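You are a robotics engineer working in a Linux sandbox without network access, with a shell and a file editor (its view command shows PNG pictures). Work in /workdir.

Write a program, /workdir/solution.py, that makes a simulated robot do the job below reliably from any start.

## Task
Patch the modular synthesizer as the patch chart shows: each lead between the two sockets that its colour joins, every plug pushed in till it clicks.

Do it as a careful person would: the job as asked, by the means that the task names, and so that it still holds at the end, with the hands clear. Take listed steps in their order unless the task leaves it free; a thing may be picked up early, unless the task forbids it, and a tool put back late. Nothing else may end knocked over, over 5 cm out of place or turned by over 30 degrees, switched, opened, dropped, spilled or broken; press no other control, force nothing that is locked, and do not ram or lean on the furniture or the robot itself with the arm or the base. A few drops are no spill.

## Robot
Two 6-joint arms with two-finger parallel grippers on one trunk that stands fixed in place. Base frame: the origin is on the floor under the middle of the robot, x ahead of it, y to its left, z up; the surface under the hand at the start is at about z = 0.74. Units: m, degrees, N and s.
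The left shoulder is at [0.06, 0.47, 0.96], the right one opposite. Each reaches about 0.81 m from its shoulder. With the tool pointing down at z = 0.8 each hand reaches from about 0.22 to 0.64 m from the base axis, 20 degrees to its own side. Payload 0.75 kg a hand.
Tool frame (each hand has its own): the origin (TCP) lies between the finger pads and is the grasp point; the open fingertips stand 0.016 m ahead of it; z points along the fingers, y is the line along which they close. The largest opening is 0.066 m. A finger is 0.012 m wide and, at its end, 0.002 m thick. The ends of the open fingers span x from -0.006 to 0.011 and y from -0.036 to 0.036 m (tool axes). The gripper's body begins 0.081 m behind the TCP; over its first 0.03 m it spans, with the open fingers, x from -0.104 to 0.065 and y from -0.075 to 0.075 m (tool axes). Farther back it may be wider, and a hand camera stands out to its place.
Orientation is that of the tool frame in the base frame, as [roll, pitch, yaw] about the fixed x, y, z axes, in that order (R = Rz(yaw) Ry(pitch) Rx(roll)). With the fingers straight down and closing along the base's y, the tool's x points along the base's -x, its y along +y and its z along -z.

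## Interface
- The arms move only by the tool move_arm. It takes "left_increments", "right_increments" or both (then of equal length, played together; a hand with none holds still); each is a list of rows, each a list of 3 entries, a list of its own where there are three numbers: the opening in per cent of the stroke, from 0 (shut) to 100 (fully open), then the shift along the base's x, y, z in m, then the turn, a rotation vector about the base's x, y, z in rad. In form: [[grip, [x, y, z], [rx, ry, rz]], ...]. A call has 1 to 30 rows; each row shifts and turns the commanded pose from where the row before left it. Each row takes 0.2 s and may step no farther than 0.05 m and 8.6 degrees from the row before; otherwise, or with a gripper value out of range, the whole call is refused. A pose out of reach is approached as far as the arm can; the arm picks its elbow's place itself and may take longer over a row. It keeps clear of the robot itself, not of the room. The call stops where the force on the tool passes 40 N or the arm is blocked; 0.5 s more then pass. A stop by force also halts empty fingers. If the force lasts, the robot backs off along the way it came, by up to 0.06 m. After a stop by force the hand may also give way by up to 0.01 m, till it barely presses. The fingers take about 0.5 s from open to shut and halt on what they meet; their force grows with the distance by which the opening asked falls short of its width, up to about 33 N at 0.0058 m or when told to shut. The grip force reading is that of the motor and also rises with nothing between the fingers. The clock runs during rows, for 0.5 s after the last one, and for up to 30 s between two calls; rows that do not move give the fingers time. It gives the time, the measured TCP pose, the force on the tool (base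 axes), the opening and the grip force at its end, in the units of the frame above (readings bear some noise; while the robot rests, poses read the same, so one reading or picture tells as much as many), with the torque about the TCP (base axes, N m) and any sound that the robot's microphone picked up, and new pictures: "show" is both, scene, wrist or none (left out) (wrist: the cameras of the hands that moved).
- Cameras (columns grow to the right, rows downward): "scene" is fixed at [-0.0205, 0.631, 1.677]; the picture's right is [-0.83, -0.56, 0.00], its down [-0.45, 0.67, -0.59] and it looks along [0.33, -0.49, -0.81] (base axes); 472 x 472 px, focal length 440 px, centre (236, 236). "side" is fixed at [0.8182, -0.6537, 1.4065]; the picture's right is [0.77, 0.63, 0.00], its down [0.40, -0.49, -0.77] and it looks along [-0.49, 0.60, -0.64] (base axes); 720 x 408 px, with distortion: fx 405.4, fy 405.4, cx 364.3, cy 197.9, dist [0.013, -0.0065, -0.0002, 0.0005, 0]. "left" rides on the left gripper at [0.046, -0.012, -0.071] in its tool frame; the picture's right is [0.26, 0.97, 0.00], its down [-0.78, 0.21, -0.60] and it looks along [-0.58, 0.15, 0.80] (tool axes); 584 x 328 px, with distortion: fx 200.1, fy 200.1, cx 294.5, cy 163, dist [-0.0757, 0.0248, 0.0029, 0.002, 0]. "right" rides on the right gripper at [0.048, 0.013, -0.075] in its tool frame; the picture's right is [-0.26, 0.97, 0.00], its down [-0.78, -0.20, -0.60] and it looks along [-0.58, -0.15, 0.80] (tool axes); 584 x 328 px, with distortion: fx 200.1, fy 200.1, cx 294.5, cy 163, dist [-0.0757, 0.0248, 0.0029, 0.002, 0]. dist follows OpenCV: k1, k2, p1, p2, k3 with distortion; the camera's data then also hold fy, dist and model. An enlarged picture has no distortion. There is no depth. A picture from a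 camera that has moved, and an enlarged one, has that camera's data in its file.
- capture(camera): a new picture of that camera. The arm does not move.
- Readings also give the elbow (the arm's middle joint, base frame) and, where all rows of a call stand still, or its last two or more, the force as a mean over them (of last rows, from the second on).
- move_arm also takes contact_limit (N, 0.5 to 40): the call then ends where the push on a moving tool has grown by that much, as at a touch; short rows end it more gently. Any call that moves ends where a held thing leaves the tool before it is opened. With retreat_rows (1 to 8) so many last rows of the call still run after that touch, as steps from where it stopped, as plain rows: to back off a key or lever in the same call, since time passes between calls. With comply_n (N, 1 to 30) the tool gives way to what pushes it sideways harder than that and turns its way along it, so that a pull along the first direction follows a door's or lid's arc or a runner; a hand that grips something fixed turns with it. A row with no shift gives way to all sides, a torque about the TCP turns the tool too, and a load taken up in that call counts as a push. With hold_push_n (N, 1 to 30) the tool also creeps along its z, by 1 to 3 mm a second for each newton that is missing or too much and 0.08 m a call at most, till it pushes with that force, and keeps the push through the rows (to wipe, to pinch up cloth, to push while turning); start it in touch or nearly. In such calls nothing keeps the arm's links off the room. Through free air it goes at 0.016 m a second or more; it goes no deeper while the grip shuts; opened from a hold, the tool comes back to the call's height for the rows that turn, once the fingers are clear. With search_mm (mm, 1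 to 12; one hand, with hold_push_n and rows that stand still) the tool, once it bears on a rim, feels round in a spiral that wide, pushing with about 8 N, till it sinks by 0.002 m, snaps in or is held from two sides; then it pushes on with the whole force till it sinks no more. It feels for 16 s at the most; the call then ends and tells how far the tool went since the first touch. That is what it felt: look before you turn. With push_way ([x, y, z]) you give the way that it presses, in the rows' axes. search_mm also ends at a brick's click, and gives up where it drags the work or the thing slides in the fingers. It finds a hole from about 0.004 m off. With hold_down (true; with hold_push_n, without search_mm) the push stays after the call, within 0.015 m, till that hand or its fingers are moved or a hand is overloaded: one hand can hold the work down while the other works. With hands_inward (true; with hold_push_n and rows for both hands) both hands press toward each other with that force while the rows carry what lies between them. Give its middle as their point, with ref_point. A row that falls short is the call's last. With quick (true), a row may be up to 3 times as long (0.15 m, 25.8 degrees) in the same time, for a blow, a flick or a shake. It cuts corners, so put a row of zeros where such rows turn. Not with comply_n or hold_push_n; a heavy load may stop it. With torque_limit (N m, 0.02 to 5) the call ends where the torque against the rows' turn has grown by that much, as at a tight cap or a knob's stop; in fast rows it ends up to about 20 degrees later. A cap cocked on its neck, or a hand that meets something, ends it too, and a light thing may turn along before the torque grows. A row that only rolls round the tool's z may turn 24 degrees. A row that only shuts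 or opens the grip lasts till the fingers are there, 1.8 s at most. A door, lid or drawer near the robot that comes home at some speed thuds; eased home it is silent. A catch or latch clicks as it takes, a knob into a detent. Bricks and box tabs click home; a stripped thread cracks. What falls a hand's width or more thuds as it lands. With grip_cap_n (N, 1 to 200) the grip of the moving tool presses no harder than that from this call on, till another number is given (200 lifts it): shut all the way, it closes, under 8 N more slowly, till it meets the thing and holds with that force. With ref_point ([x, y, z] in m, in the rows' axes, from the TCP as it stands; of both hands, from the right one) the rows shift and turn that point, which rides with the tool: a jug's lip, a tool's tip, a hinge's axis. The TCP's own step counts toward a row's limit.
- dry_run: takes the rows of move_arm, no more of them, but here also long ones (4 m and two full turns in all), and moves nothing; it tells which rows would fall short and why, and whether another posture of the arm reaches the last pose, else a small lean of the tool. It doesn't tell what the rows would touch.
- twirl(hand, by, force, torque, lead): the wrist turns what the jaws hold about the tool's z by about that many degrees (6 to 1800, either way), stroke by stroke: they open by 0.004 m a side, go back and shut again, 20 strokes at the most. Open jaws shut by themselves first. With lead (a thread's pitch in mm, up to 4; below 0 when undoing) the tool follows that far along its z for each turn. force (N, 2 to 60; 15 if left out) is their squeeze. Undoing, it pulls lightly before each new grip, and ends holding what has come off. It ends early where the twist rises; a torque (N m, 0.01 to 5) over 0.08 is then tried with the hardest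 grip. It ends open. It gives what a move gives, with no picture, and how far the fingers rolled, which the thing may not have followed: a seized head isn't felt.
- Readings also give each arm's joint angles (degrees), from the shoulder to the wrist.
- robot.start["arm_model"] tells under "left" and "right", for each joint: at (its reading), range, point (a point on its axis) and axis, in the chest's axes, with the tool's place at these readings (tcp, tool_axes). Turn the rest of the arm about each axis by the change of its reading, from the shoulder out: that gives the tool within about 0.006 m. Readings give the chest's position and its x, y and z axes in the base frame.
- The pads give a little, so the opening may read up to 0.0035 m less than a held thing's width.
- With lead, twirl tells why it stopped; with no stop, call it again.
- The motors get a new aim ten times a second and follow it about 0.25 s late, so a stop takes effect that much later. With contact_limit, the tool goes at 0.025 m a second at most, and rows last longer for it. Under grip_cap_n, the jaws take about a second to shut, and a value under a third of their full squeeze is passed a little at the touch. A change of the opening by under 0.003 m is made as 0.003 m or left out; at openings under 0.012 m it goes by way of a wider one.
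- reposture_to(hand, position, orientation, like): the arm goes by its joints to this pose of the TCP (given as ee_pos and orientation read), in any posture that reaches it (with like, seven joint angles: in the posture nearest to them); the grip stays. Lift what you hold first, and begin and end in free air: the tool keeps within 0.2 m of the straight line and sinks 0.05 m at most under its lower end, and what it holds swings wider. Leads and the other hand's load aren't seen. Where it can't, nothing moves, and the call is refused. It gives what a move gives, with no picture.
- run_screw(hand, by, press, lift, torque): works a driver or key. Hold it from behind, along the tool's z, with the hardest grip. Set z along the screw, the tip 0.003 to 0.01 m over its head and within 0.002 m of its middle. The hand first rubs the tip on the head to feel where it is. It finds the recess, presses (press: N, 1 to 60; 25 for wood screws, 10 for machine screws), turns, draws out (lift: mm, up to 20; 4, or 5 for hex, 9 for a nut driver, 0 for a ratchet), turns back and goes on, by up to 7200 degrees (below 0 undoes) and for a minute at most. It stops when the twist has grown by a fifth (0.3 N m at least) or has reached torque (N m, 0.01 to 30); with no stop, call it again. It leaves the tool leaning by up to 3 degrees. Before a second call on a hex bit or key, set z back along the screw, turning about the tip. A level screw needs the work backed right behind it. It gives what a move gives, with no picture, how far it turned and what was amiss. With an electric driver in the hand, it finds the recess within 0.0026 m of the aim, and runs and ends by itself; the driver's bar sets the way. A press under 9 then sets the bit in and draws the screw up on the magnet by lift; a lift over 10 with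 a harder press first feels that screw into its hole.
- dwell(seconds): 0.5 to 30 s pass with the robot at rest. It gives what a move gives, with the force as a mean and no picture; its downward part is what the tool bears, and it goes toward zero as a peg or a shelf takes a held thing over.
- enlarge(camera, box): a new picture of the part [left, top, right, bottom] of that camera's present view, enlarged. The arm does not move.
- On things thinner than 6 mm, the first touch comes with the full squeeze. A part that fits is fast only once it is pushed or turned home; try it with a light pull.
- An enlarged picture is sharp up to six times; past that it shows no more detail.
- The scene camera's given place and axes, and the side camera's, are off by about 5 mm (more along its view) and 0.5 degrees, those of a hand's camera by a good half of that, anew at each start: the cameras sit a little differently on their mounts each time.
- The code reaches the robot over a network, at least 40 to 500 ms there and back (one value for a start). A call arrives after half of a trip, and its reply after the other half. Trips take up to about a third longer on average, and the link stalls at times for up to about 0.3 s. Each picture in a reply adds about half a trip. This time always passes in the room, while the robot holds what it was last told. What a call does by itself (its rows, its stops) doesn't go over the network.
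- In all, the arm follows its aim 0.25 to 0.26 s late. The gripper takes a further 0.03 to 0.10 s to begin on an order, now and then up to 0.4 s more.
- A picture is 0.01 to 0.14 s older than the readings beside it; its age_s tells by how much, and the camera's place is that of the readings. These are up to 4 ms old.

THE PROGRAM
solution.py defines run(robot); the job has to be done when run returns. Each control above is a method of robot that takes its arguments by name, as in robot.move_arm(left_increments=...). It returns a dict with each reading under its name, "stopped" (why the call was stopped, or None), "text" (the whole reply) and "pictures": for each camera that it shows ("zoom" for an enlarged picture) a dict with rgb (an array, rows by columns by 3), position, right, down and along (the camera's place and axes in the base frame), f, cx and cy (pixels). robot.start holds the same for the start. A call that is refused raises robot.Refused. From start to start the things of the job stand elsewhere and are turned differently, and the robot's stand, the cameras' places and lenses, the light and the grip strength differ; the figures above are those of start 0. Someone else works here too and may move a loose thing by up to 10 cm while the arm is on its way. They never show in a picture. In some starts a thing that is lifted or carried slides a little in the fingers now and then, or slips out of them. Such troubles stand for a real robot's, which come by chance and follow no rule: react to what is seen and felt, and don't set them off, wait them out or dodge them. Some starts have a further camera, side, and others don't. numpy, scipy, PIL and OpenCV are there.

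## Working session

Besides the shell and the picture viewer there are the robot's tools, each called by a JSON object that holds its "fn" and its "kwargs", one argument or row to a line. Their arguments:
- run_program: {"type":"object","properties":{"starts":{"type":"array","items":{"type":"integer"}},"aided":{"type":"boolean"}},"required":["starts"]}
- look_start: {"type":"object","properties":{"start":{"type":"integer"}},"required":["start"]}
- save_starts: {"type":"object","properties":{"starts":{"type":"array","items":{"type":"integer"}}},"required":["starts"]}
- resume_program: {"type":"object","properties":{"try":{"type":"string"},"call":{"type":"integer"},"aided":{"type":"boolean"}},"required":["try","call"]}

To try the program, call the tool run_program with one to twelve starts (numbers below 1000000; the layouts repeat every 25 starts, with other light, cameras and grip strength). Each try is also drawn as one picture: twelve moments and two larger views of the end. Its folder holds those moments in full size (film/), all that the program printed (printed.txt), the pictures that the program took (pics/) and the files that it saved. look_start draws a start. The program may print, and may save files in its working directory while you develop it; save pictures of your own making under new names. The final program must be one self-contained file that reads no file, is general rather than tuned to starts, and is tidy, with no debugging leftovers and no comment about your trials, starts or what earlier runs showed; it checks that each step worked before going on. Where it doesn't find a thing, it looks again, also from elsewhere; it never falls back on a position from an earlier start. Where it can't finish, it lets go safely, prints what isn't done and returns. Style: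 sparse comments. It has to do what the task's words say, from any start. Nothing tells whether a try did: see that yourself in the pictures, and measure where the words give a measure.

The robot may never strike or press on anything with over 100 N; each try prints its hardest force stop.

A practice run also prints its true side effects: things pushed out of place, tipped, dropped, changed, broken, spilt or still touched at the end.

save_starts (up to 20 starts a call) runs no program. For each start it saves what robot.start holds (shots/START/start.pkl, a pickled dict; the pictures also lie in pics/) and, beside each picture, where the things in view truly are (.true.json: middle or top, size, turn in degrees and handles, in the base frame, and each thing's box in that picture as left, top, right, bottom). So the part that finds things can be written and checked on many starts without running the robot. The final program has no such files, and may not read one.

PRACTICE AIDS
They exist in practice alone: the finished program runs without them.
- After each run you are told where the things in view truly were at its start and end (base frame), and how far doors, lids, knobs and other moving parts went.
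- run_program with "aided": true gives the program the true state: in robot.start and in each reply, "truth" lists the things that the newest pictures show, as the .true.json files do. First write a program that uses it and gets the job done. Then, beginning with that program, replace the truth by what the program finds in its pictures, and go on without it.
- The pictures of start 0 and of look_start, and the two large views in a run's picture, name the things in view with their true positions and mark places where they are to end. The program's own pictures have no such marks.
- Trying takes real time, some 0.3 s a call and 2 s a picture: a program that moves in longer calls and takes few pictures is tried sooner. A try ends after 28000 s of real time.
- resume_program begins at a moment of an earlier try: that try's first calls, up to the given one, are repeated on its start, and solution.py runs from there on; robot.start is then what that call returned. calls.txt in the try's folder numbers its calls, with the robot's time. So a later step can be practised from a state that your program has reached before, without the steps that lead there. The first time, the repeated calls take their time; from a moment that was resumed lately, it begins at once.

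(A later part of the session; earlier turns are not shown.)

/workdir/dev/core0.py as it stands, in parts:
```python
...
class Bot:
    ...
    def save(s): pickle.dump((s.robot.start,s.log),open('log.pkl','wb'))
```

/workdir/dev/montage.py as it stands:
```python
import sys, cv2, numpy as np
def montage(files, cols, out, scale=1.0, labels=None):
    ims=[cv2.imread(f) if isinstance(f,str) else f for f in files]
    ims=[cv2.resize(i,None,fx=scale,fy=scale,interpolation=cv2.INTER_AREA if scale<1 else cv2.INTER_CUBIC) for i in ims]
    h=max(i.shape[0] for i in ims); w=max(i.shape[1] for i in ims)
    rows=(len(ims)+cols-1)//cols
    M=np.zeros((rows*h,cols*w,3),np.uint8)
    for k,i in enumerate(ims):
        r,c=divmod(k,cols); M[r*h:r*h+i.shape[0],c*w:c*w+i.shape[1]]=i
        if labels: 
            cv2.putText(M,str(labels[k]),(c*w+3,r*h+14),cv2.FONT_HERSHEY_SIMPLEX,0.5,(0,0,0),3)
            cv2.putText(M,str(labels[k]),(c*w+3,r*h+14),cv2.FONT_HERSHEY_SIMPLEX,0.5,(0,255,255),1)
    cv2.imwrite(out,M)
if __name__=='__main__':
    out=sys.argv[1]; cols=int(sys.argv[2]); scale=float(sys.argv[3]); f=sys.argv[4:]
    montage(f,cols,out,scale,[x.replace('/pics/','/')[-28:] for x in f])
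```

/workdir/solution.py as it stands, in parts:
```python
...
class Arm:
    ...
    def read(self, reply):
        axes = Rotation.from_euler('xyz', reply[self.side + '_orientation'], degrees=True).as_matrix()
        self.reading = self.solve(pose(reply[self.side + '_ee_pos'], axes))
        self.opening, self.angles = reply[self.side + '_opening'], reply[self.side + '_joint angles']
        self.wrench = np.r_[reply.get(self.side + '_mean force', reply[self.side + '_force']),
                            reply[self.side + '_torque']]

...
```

View /workdir/view/charts041.png

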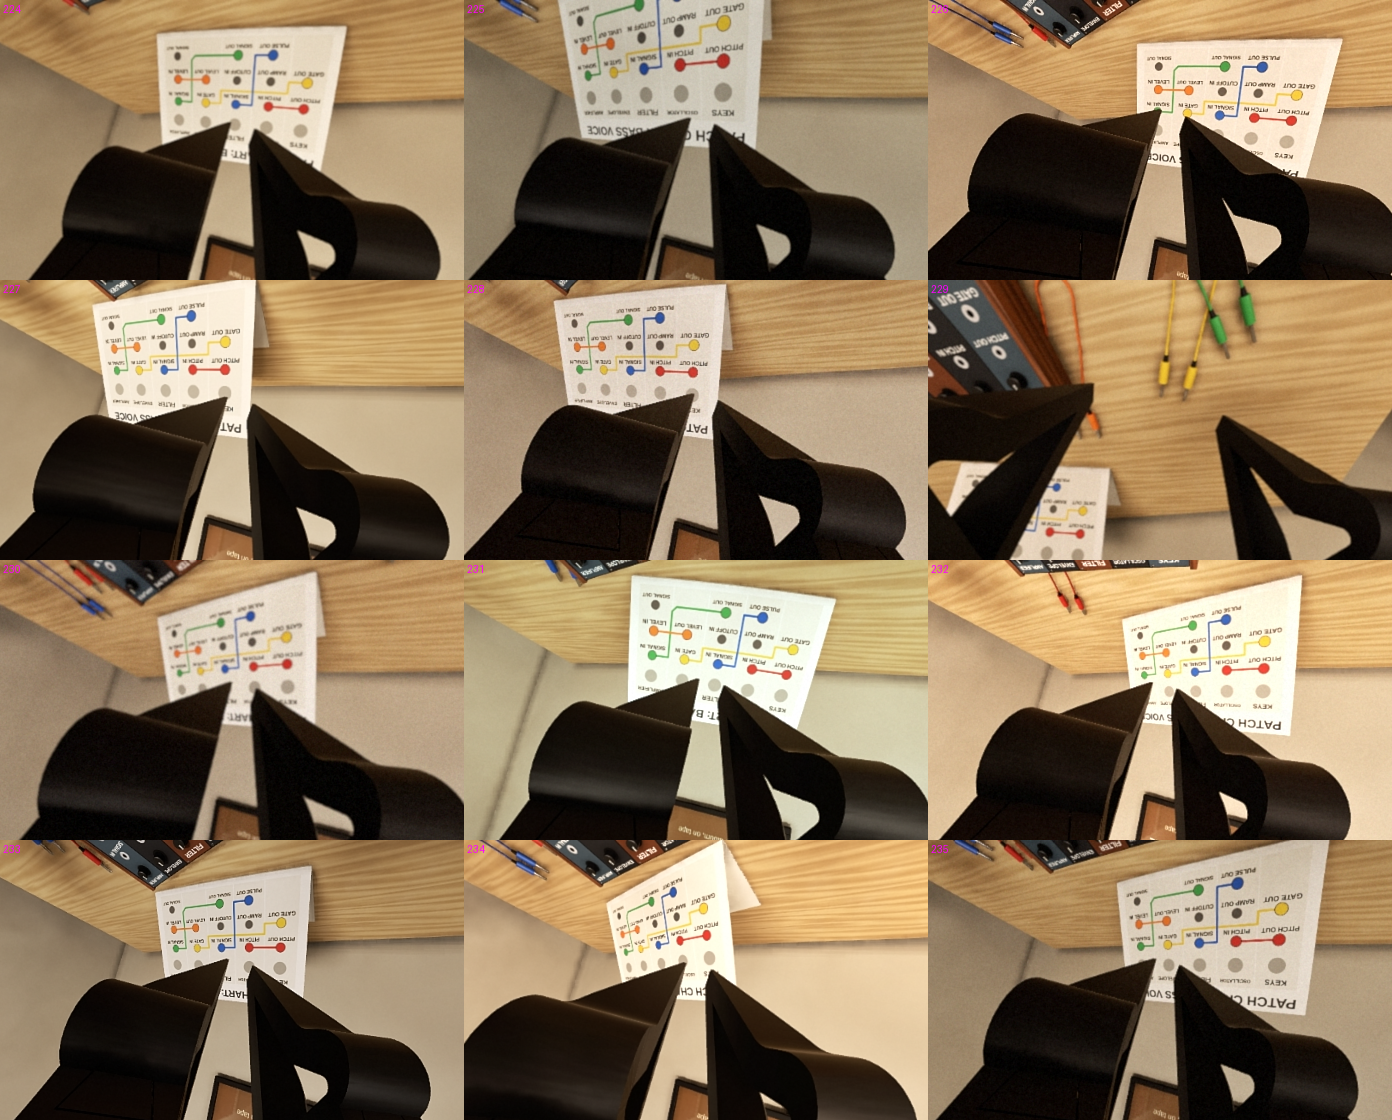

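View /workdir/runs/041_start231/film.png

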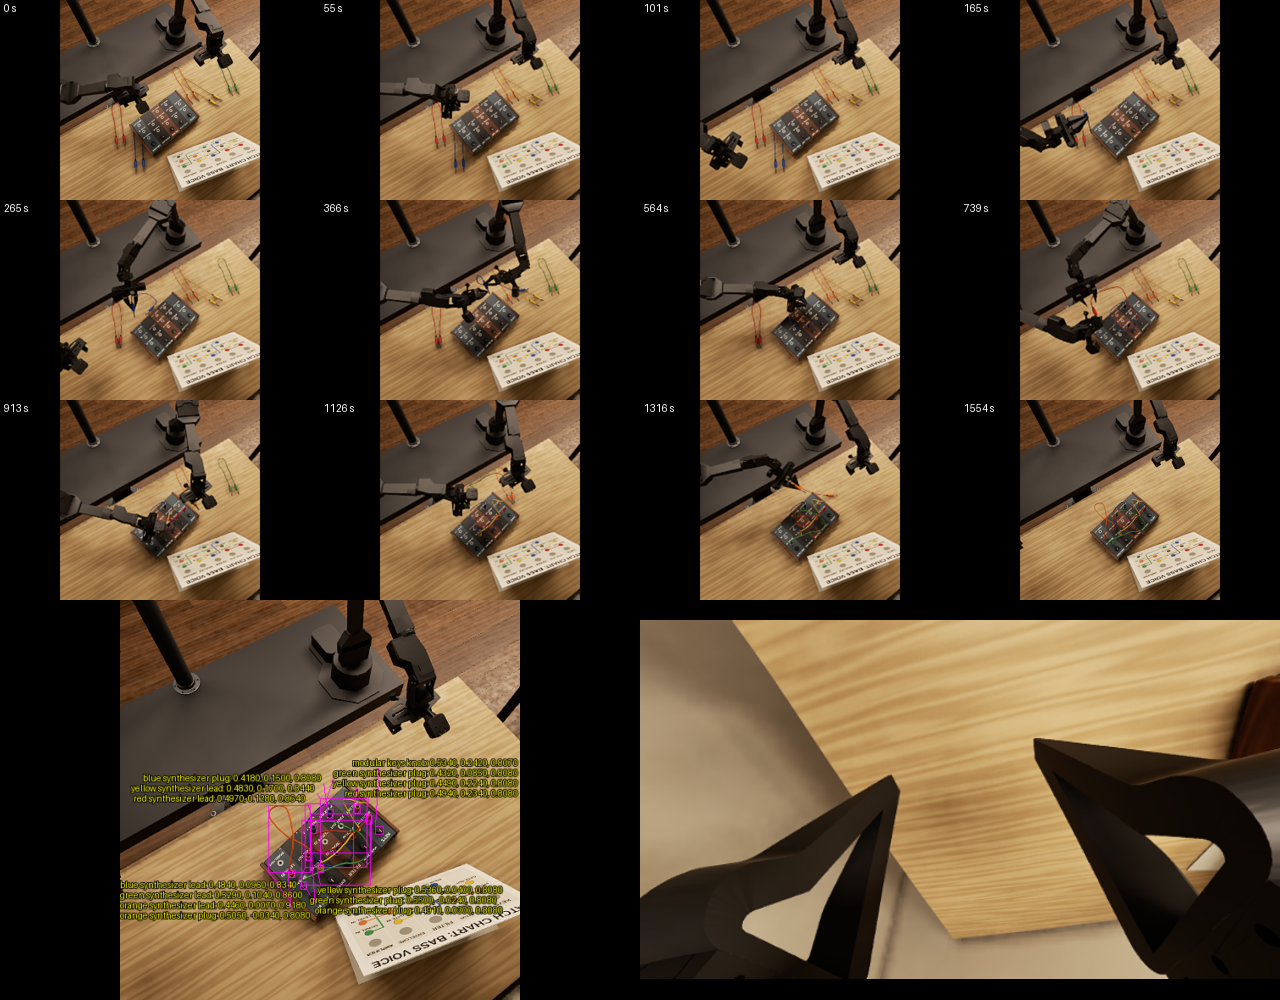

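```bash
cd /workdir; ls runs/041_start229/pics | grep png | sed -n 20,40p | tr '\n' ' '; echo; cat dev/fp.py | head -30; grep -n "#" solution.py | cut -c1-135 | head -70; grep -n -i -E "start [0-9]|layout|trial|run [0-9]|truth|debug|todo|open\(|imwrite|\.save|pickle" solution.py; grep -n "print(" solution.py
```

```text
028_right.png 029_right.png 031_right.png 034_left.png 037_left.png 040_right.png 043_zoom.png 049_zoom.png 053_zoom.png 057_zoom.png 060_zoom.png 067_zoom.png 068_right.png 071_zoom.png 076_zoom.png 079_zoom.png 081_left.png 082_zoom.png 086_zoom.png 088_zoom.png 104_zoom.png 
"""fp.py RUN from to cols scale: montage of a final build's pictures"""
import sys,glob,os
from montage import montage
run,a,b,cols,s=sys.argv[1],int(sys.argv[2]),int(sys.argv[3]),int(sys.argv[4]),float(sys.argv[5])
fs=sorted(glob.glob(f'/workdir/runs/{run}/pics/*.png'),key=lambda f:int(os.path.basename(f).split('_')[0]))
fs=[f for f in fs if a<=int(os.path.basename(f).split('_')[0])<=b]
montage(fs,cols,'/workdir/view/m1.png',s,[os.path.basename(f)[:-4] for f in fs]); print(len(fs))
35:# ---------------------------------------------------------------- geometry (poses are 4 x 4, batched)
144:# ---------------------------------------------------------------- pictures
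202:# ---------------------------------------------------------------- the arms
212:# Balls (x, y, z, radius) that cover the hand; a finger's y counts from its pad.
221:# The outline of a fingertip as the hand camera sees it.
243:        # The held plug's pose in the tool's frame, and whether the last look failed to confirm it.
278:        # Out of reach shows as a negative elbow angle.
326:        # Shifts count in tenths of a millimetre; rounding the places instead keeps the errors from adding up.
331:# ---------------------------------------------------------------- the panel
527:# ---------------------------------------------------------------- the chart
528:# Its pose has the origin in the middle of the lower edge, x up the sheet and z out of it.
532:# Each dot, then four places on the bare paper around it.
567:# ---------------------------------------------------------------- plugs
568:# A plug's pose has its origin in the middle of the barrel and z toward the tip of the pin.
572:# A lead's length between its plugs, how far apart they may be held, and its thickness.
579:# Each colour's chroma, where it begins on the way there from the table's, and its least brightness.
700:        # Seen end on, any bright patch would fit.
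728:    # The barrel is faceted, so its width as seen is an unknown as well.
754:            # One that arches high over the ring is nearer to the camera and looks thicker.
774:# ---------------------------------------------------------------- moving and looking
777:# How far plugged cables arch beyond their sockets.
1081:# Views of the panel: place along it, distance, and the tool's swing, tilt and roll.
1085:# Views of the chart, by each hand in turn: distance, the tool's tilt, and how far aside it is sought.
1100:# ---------------------------------------------------------------- finding loose plugs
1105:        # Where each lead's plugs were last seen, and where a plug could not be picked up.
1191:        # After a failed pick the lead's other plug gets a turn.
1225:# ---------------------------------------------------------------- handling plugs
1228:# Places along a plug where the fingers close on it.
1230:# Ways to pick a plug up: the place along it and the fingers' opening.
1233:# Ever wider searches for a held plug: their spread, their handicap, and the score that ends the searching.
1319:            # Beyond these angles the plug cannot be passed on.
1473:            # Under load the elbow lifts alone, since the shoulder's friction would set off a stop by force.
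1524:            # A giver that reaches up from below gets the lead draped over it.
1527:            # So that the turn toward the socket leaves the cable on the giver's side.
1568:# ---------------------------------------------------------------- the job
1570:# Rising pushes on a plug, with the fingers on its barrel and behind it.
1599:        # By socket: the further pushes on a plug that has not clicked, and how often one was drawn out.
1741:            # The click comes a little before the bottom, where a long stroke may have spent its force.
1747:            # A plug that clicks on a pinched cable springs out again.
1888:                # The second plug is picked up before the first goes in and drags it out of reach.
1991:            # Only the lower of an arm's two views tells the height well.
1953:                print('%s lead: %s' % (colour, trouble))
2009:                print('Looking again: %s.' % trouble)
2018:                print('Last look: %s.' % trouble)
2036:            print('Stopped: %s.' % trouble)
2038:    print('Not patched: %s.' % ', '.join(missing) if missing else 'All leads are patched.')
```

{"fn": "run_program", "kwargs": {
  "starts": [236]
}}

```text
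start 236: the program ran to its end; ended at 1112 s after 507 calls; force stops 0; side effects: none; picture: runs/042_start236/film.png
truly, at the start (base frame, m): red synthesizer lead middle [0.395, -0.345, 0.743]; red synthesizer plug middle [0.508, -0.253, 0.747], turned 118.0 degrees; red synthesizer plug middle [0.534, -0.288, 0.747], turned 123.0 degrees; yellow synthesizer lead middle [0.268, 0.423, 0.743]; yellow synthesizer plug middle [0.401, 0.358, 0.747], turned 55.0 degrees; yellow synthesizer plug middle [0.376, 0.321, 0.747], turned 55.0 degrees; blue synthesizer lead middle [0.359, -0.357, 0.745]; blue synthesizer plug middle [0.505, -0.388, 0.748], turned 70.0 degrees; blue synthesizer plug middle [0.484, -0.437, 0.747], turned 68.0 degrees; green synthesizer lead middle [0.419, 0.493, 0.743]; green synthesizer plug middle [0.558, 0.44, 0.747], turned 61.0 degrees; green synthesizer plug middle [0.537, 0.402, 0.747], turned 61.0 degrees; orange synthesizer lead middle [0.34, 0.28, 0.743]; orange synthesizer plug middle [0.488, 0.29, 0.747], turned 85.0 degrees; orange synthesizer plug middle [0.485, 0.246, 0.747], turned 85.0 degrees; modular synthesizer middle [0.449, 0.014, 0.771], turned -85.0 degrees
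truly, at the end (base frame, m): red synthesizer lead middle [0.515, 0.052, 0.855]; red synthesizer plug middle [0.465, 0.082, 0.808], turned -155.0 degrees; red synthesizer plug middle [0.459, 0.148, 0.808], turned 123.0 degrees; yellow synthesizer lead middle [0.373, 0.057, 0.845]; yellow synthesizer plug middle [0.477, -0.049, 0.808], turned -20.0 degrees; yellow synthesizer plug middle [0.413, 0.144, 0.808], turned -117.0 degrees; blue synthesizer lead middle [0.459, 0.075, 0.837]; blue synthesizer plug middle [0.373, 0.074, 0.808], turned -179.0 degrees; blue synthesizer plug middle [0.471, 0.016, 0.808], turned -143.0 degrees; green synthesizer lead middle [0.477, 0.015, 0.873]; green synthesizer plug middle [0.483, -0.115, 0.808], turned 76.0 degrees; green synthesizer plug middle [0.38, 0.008, 0.808], turned -9.0 degrees; orange synthesizer lead middle [0.48, -0.016, 0.882]; orange synthesizer plug middle [0.437, -0.119, 0.808], turned 65.0 degrees; orange synthesizer plug middle [0.431, -0.054, 0.808], turned -18.0 degrees; modular keys knob middle [0.5, 0.152, 0.807], turned to -0.0 degrees (shut -135.0, open 135.0)
truly, parts that move: modular keys knob turns from -135 (shut) to 135 (open) degrees: -0 at the start, -0 to -0 on the way, -0 at the end; modular oscillator knob turns from -135 (shut) to 135 (open) degrees: -0 at the start, -0 to -0 on the way, 0 at the end; modular envelope knob turns from -135 (shut) to 135 (open) degrees: -0 at the start, -0 to -0 on the way, 0 at the end; modular amplifier knob turns from -135 (shut) to 135 (open) degrees: -0 at the start, -0 to -0 on the way, -0 at the end; modular filter knob turns from -135 (shut) to 135 (open) degrees: -0 at the start, -0 to -0 on the way, -0 at the end
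yellow lead: the plug has slipped in the fingers
All leads are patched.
```

```bash
cd /workdir; python3 - <<'EOF'
import re, glob, numpy as np
src = open('dev/check041.py').read()
src = re.sub(r"T = \{.*?\n\}\n", "T = {236: ([.465,.082,.459,.148,.477,-.049,.413,.144,.373,.074,.471,.016,.483,-.115,.38,.008,.437,-.119,.431,-.054], (0,.5,.152))}\n", src, flags=re.S)
exec(src)
from PIL import Image
def best(run):
    fs = [f for f in glob.glob('runs/%s/pics/0*.png' % run) if 30 < int(f.split('/')[-1][:3]) < 42 and 'zoom' not in f]
    return sorted(fs)
fs = best('041_start229')[-3:] + best('042_start236')[-3:]
print(fs)
out = Image.new('RGB', (584*3, 328*2))
for i, f in enumerate(fs): out.paste(Image.open(f).convert('RGB'), (i%3*584, i//3*328))
out.resize((1314, 492)).save('view/charts042.png')
EOF
cmp solution.py view/final_040.py && echo final; rm -rf __pycache__
```

```text
236 yaw -84.8 centre 0.448 0.014 worst miss 0.6 mm
['runs/041_start229/pics/034_left.png', 'runs/041_start229/pics/037_left.png', 'runs/041_start229/pics/040_right.png', 'runs/042_start236/pics/032_right.png', 'runs/042_start236/pics/035_left.png', 'runs/042_start236/pics/038_right.png']
final
```

View /workdir/view/charts042.png

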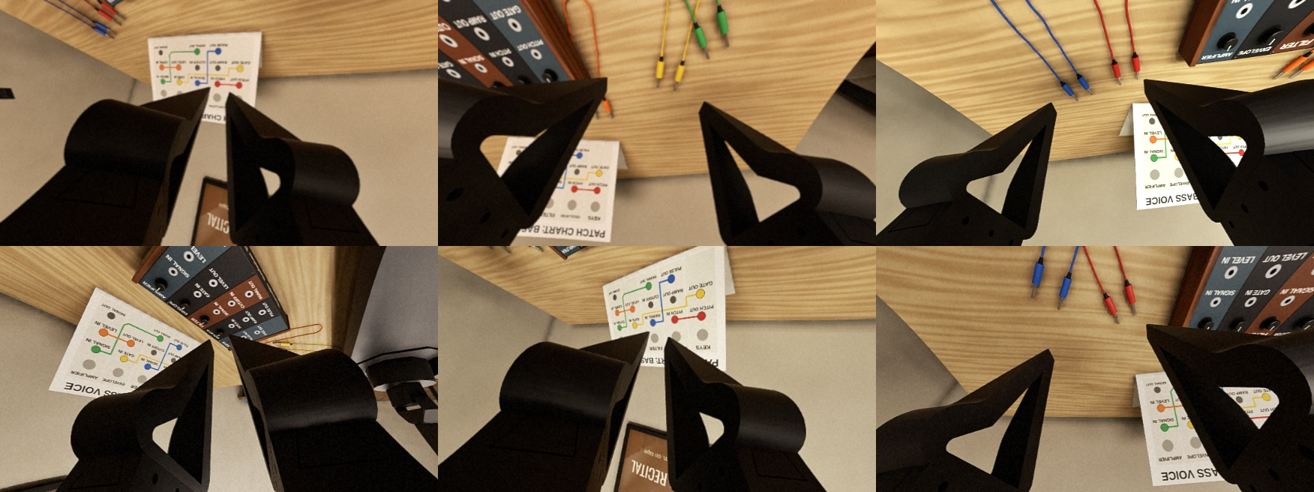

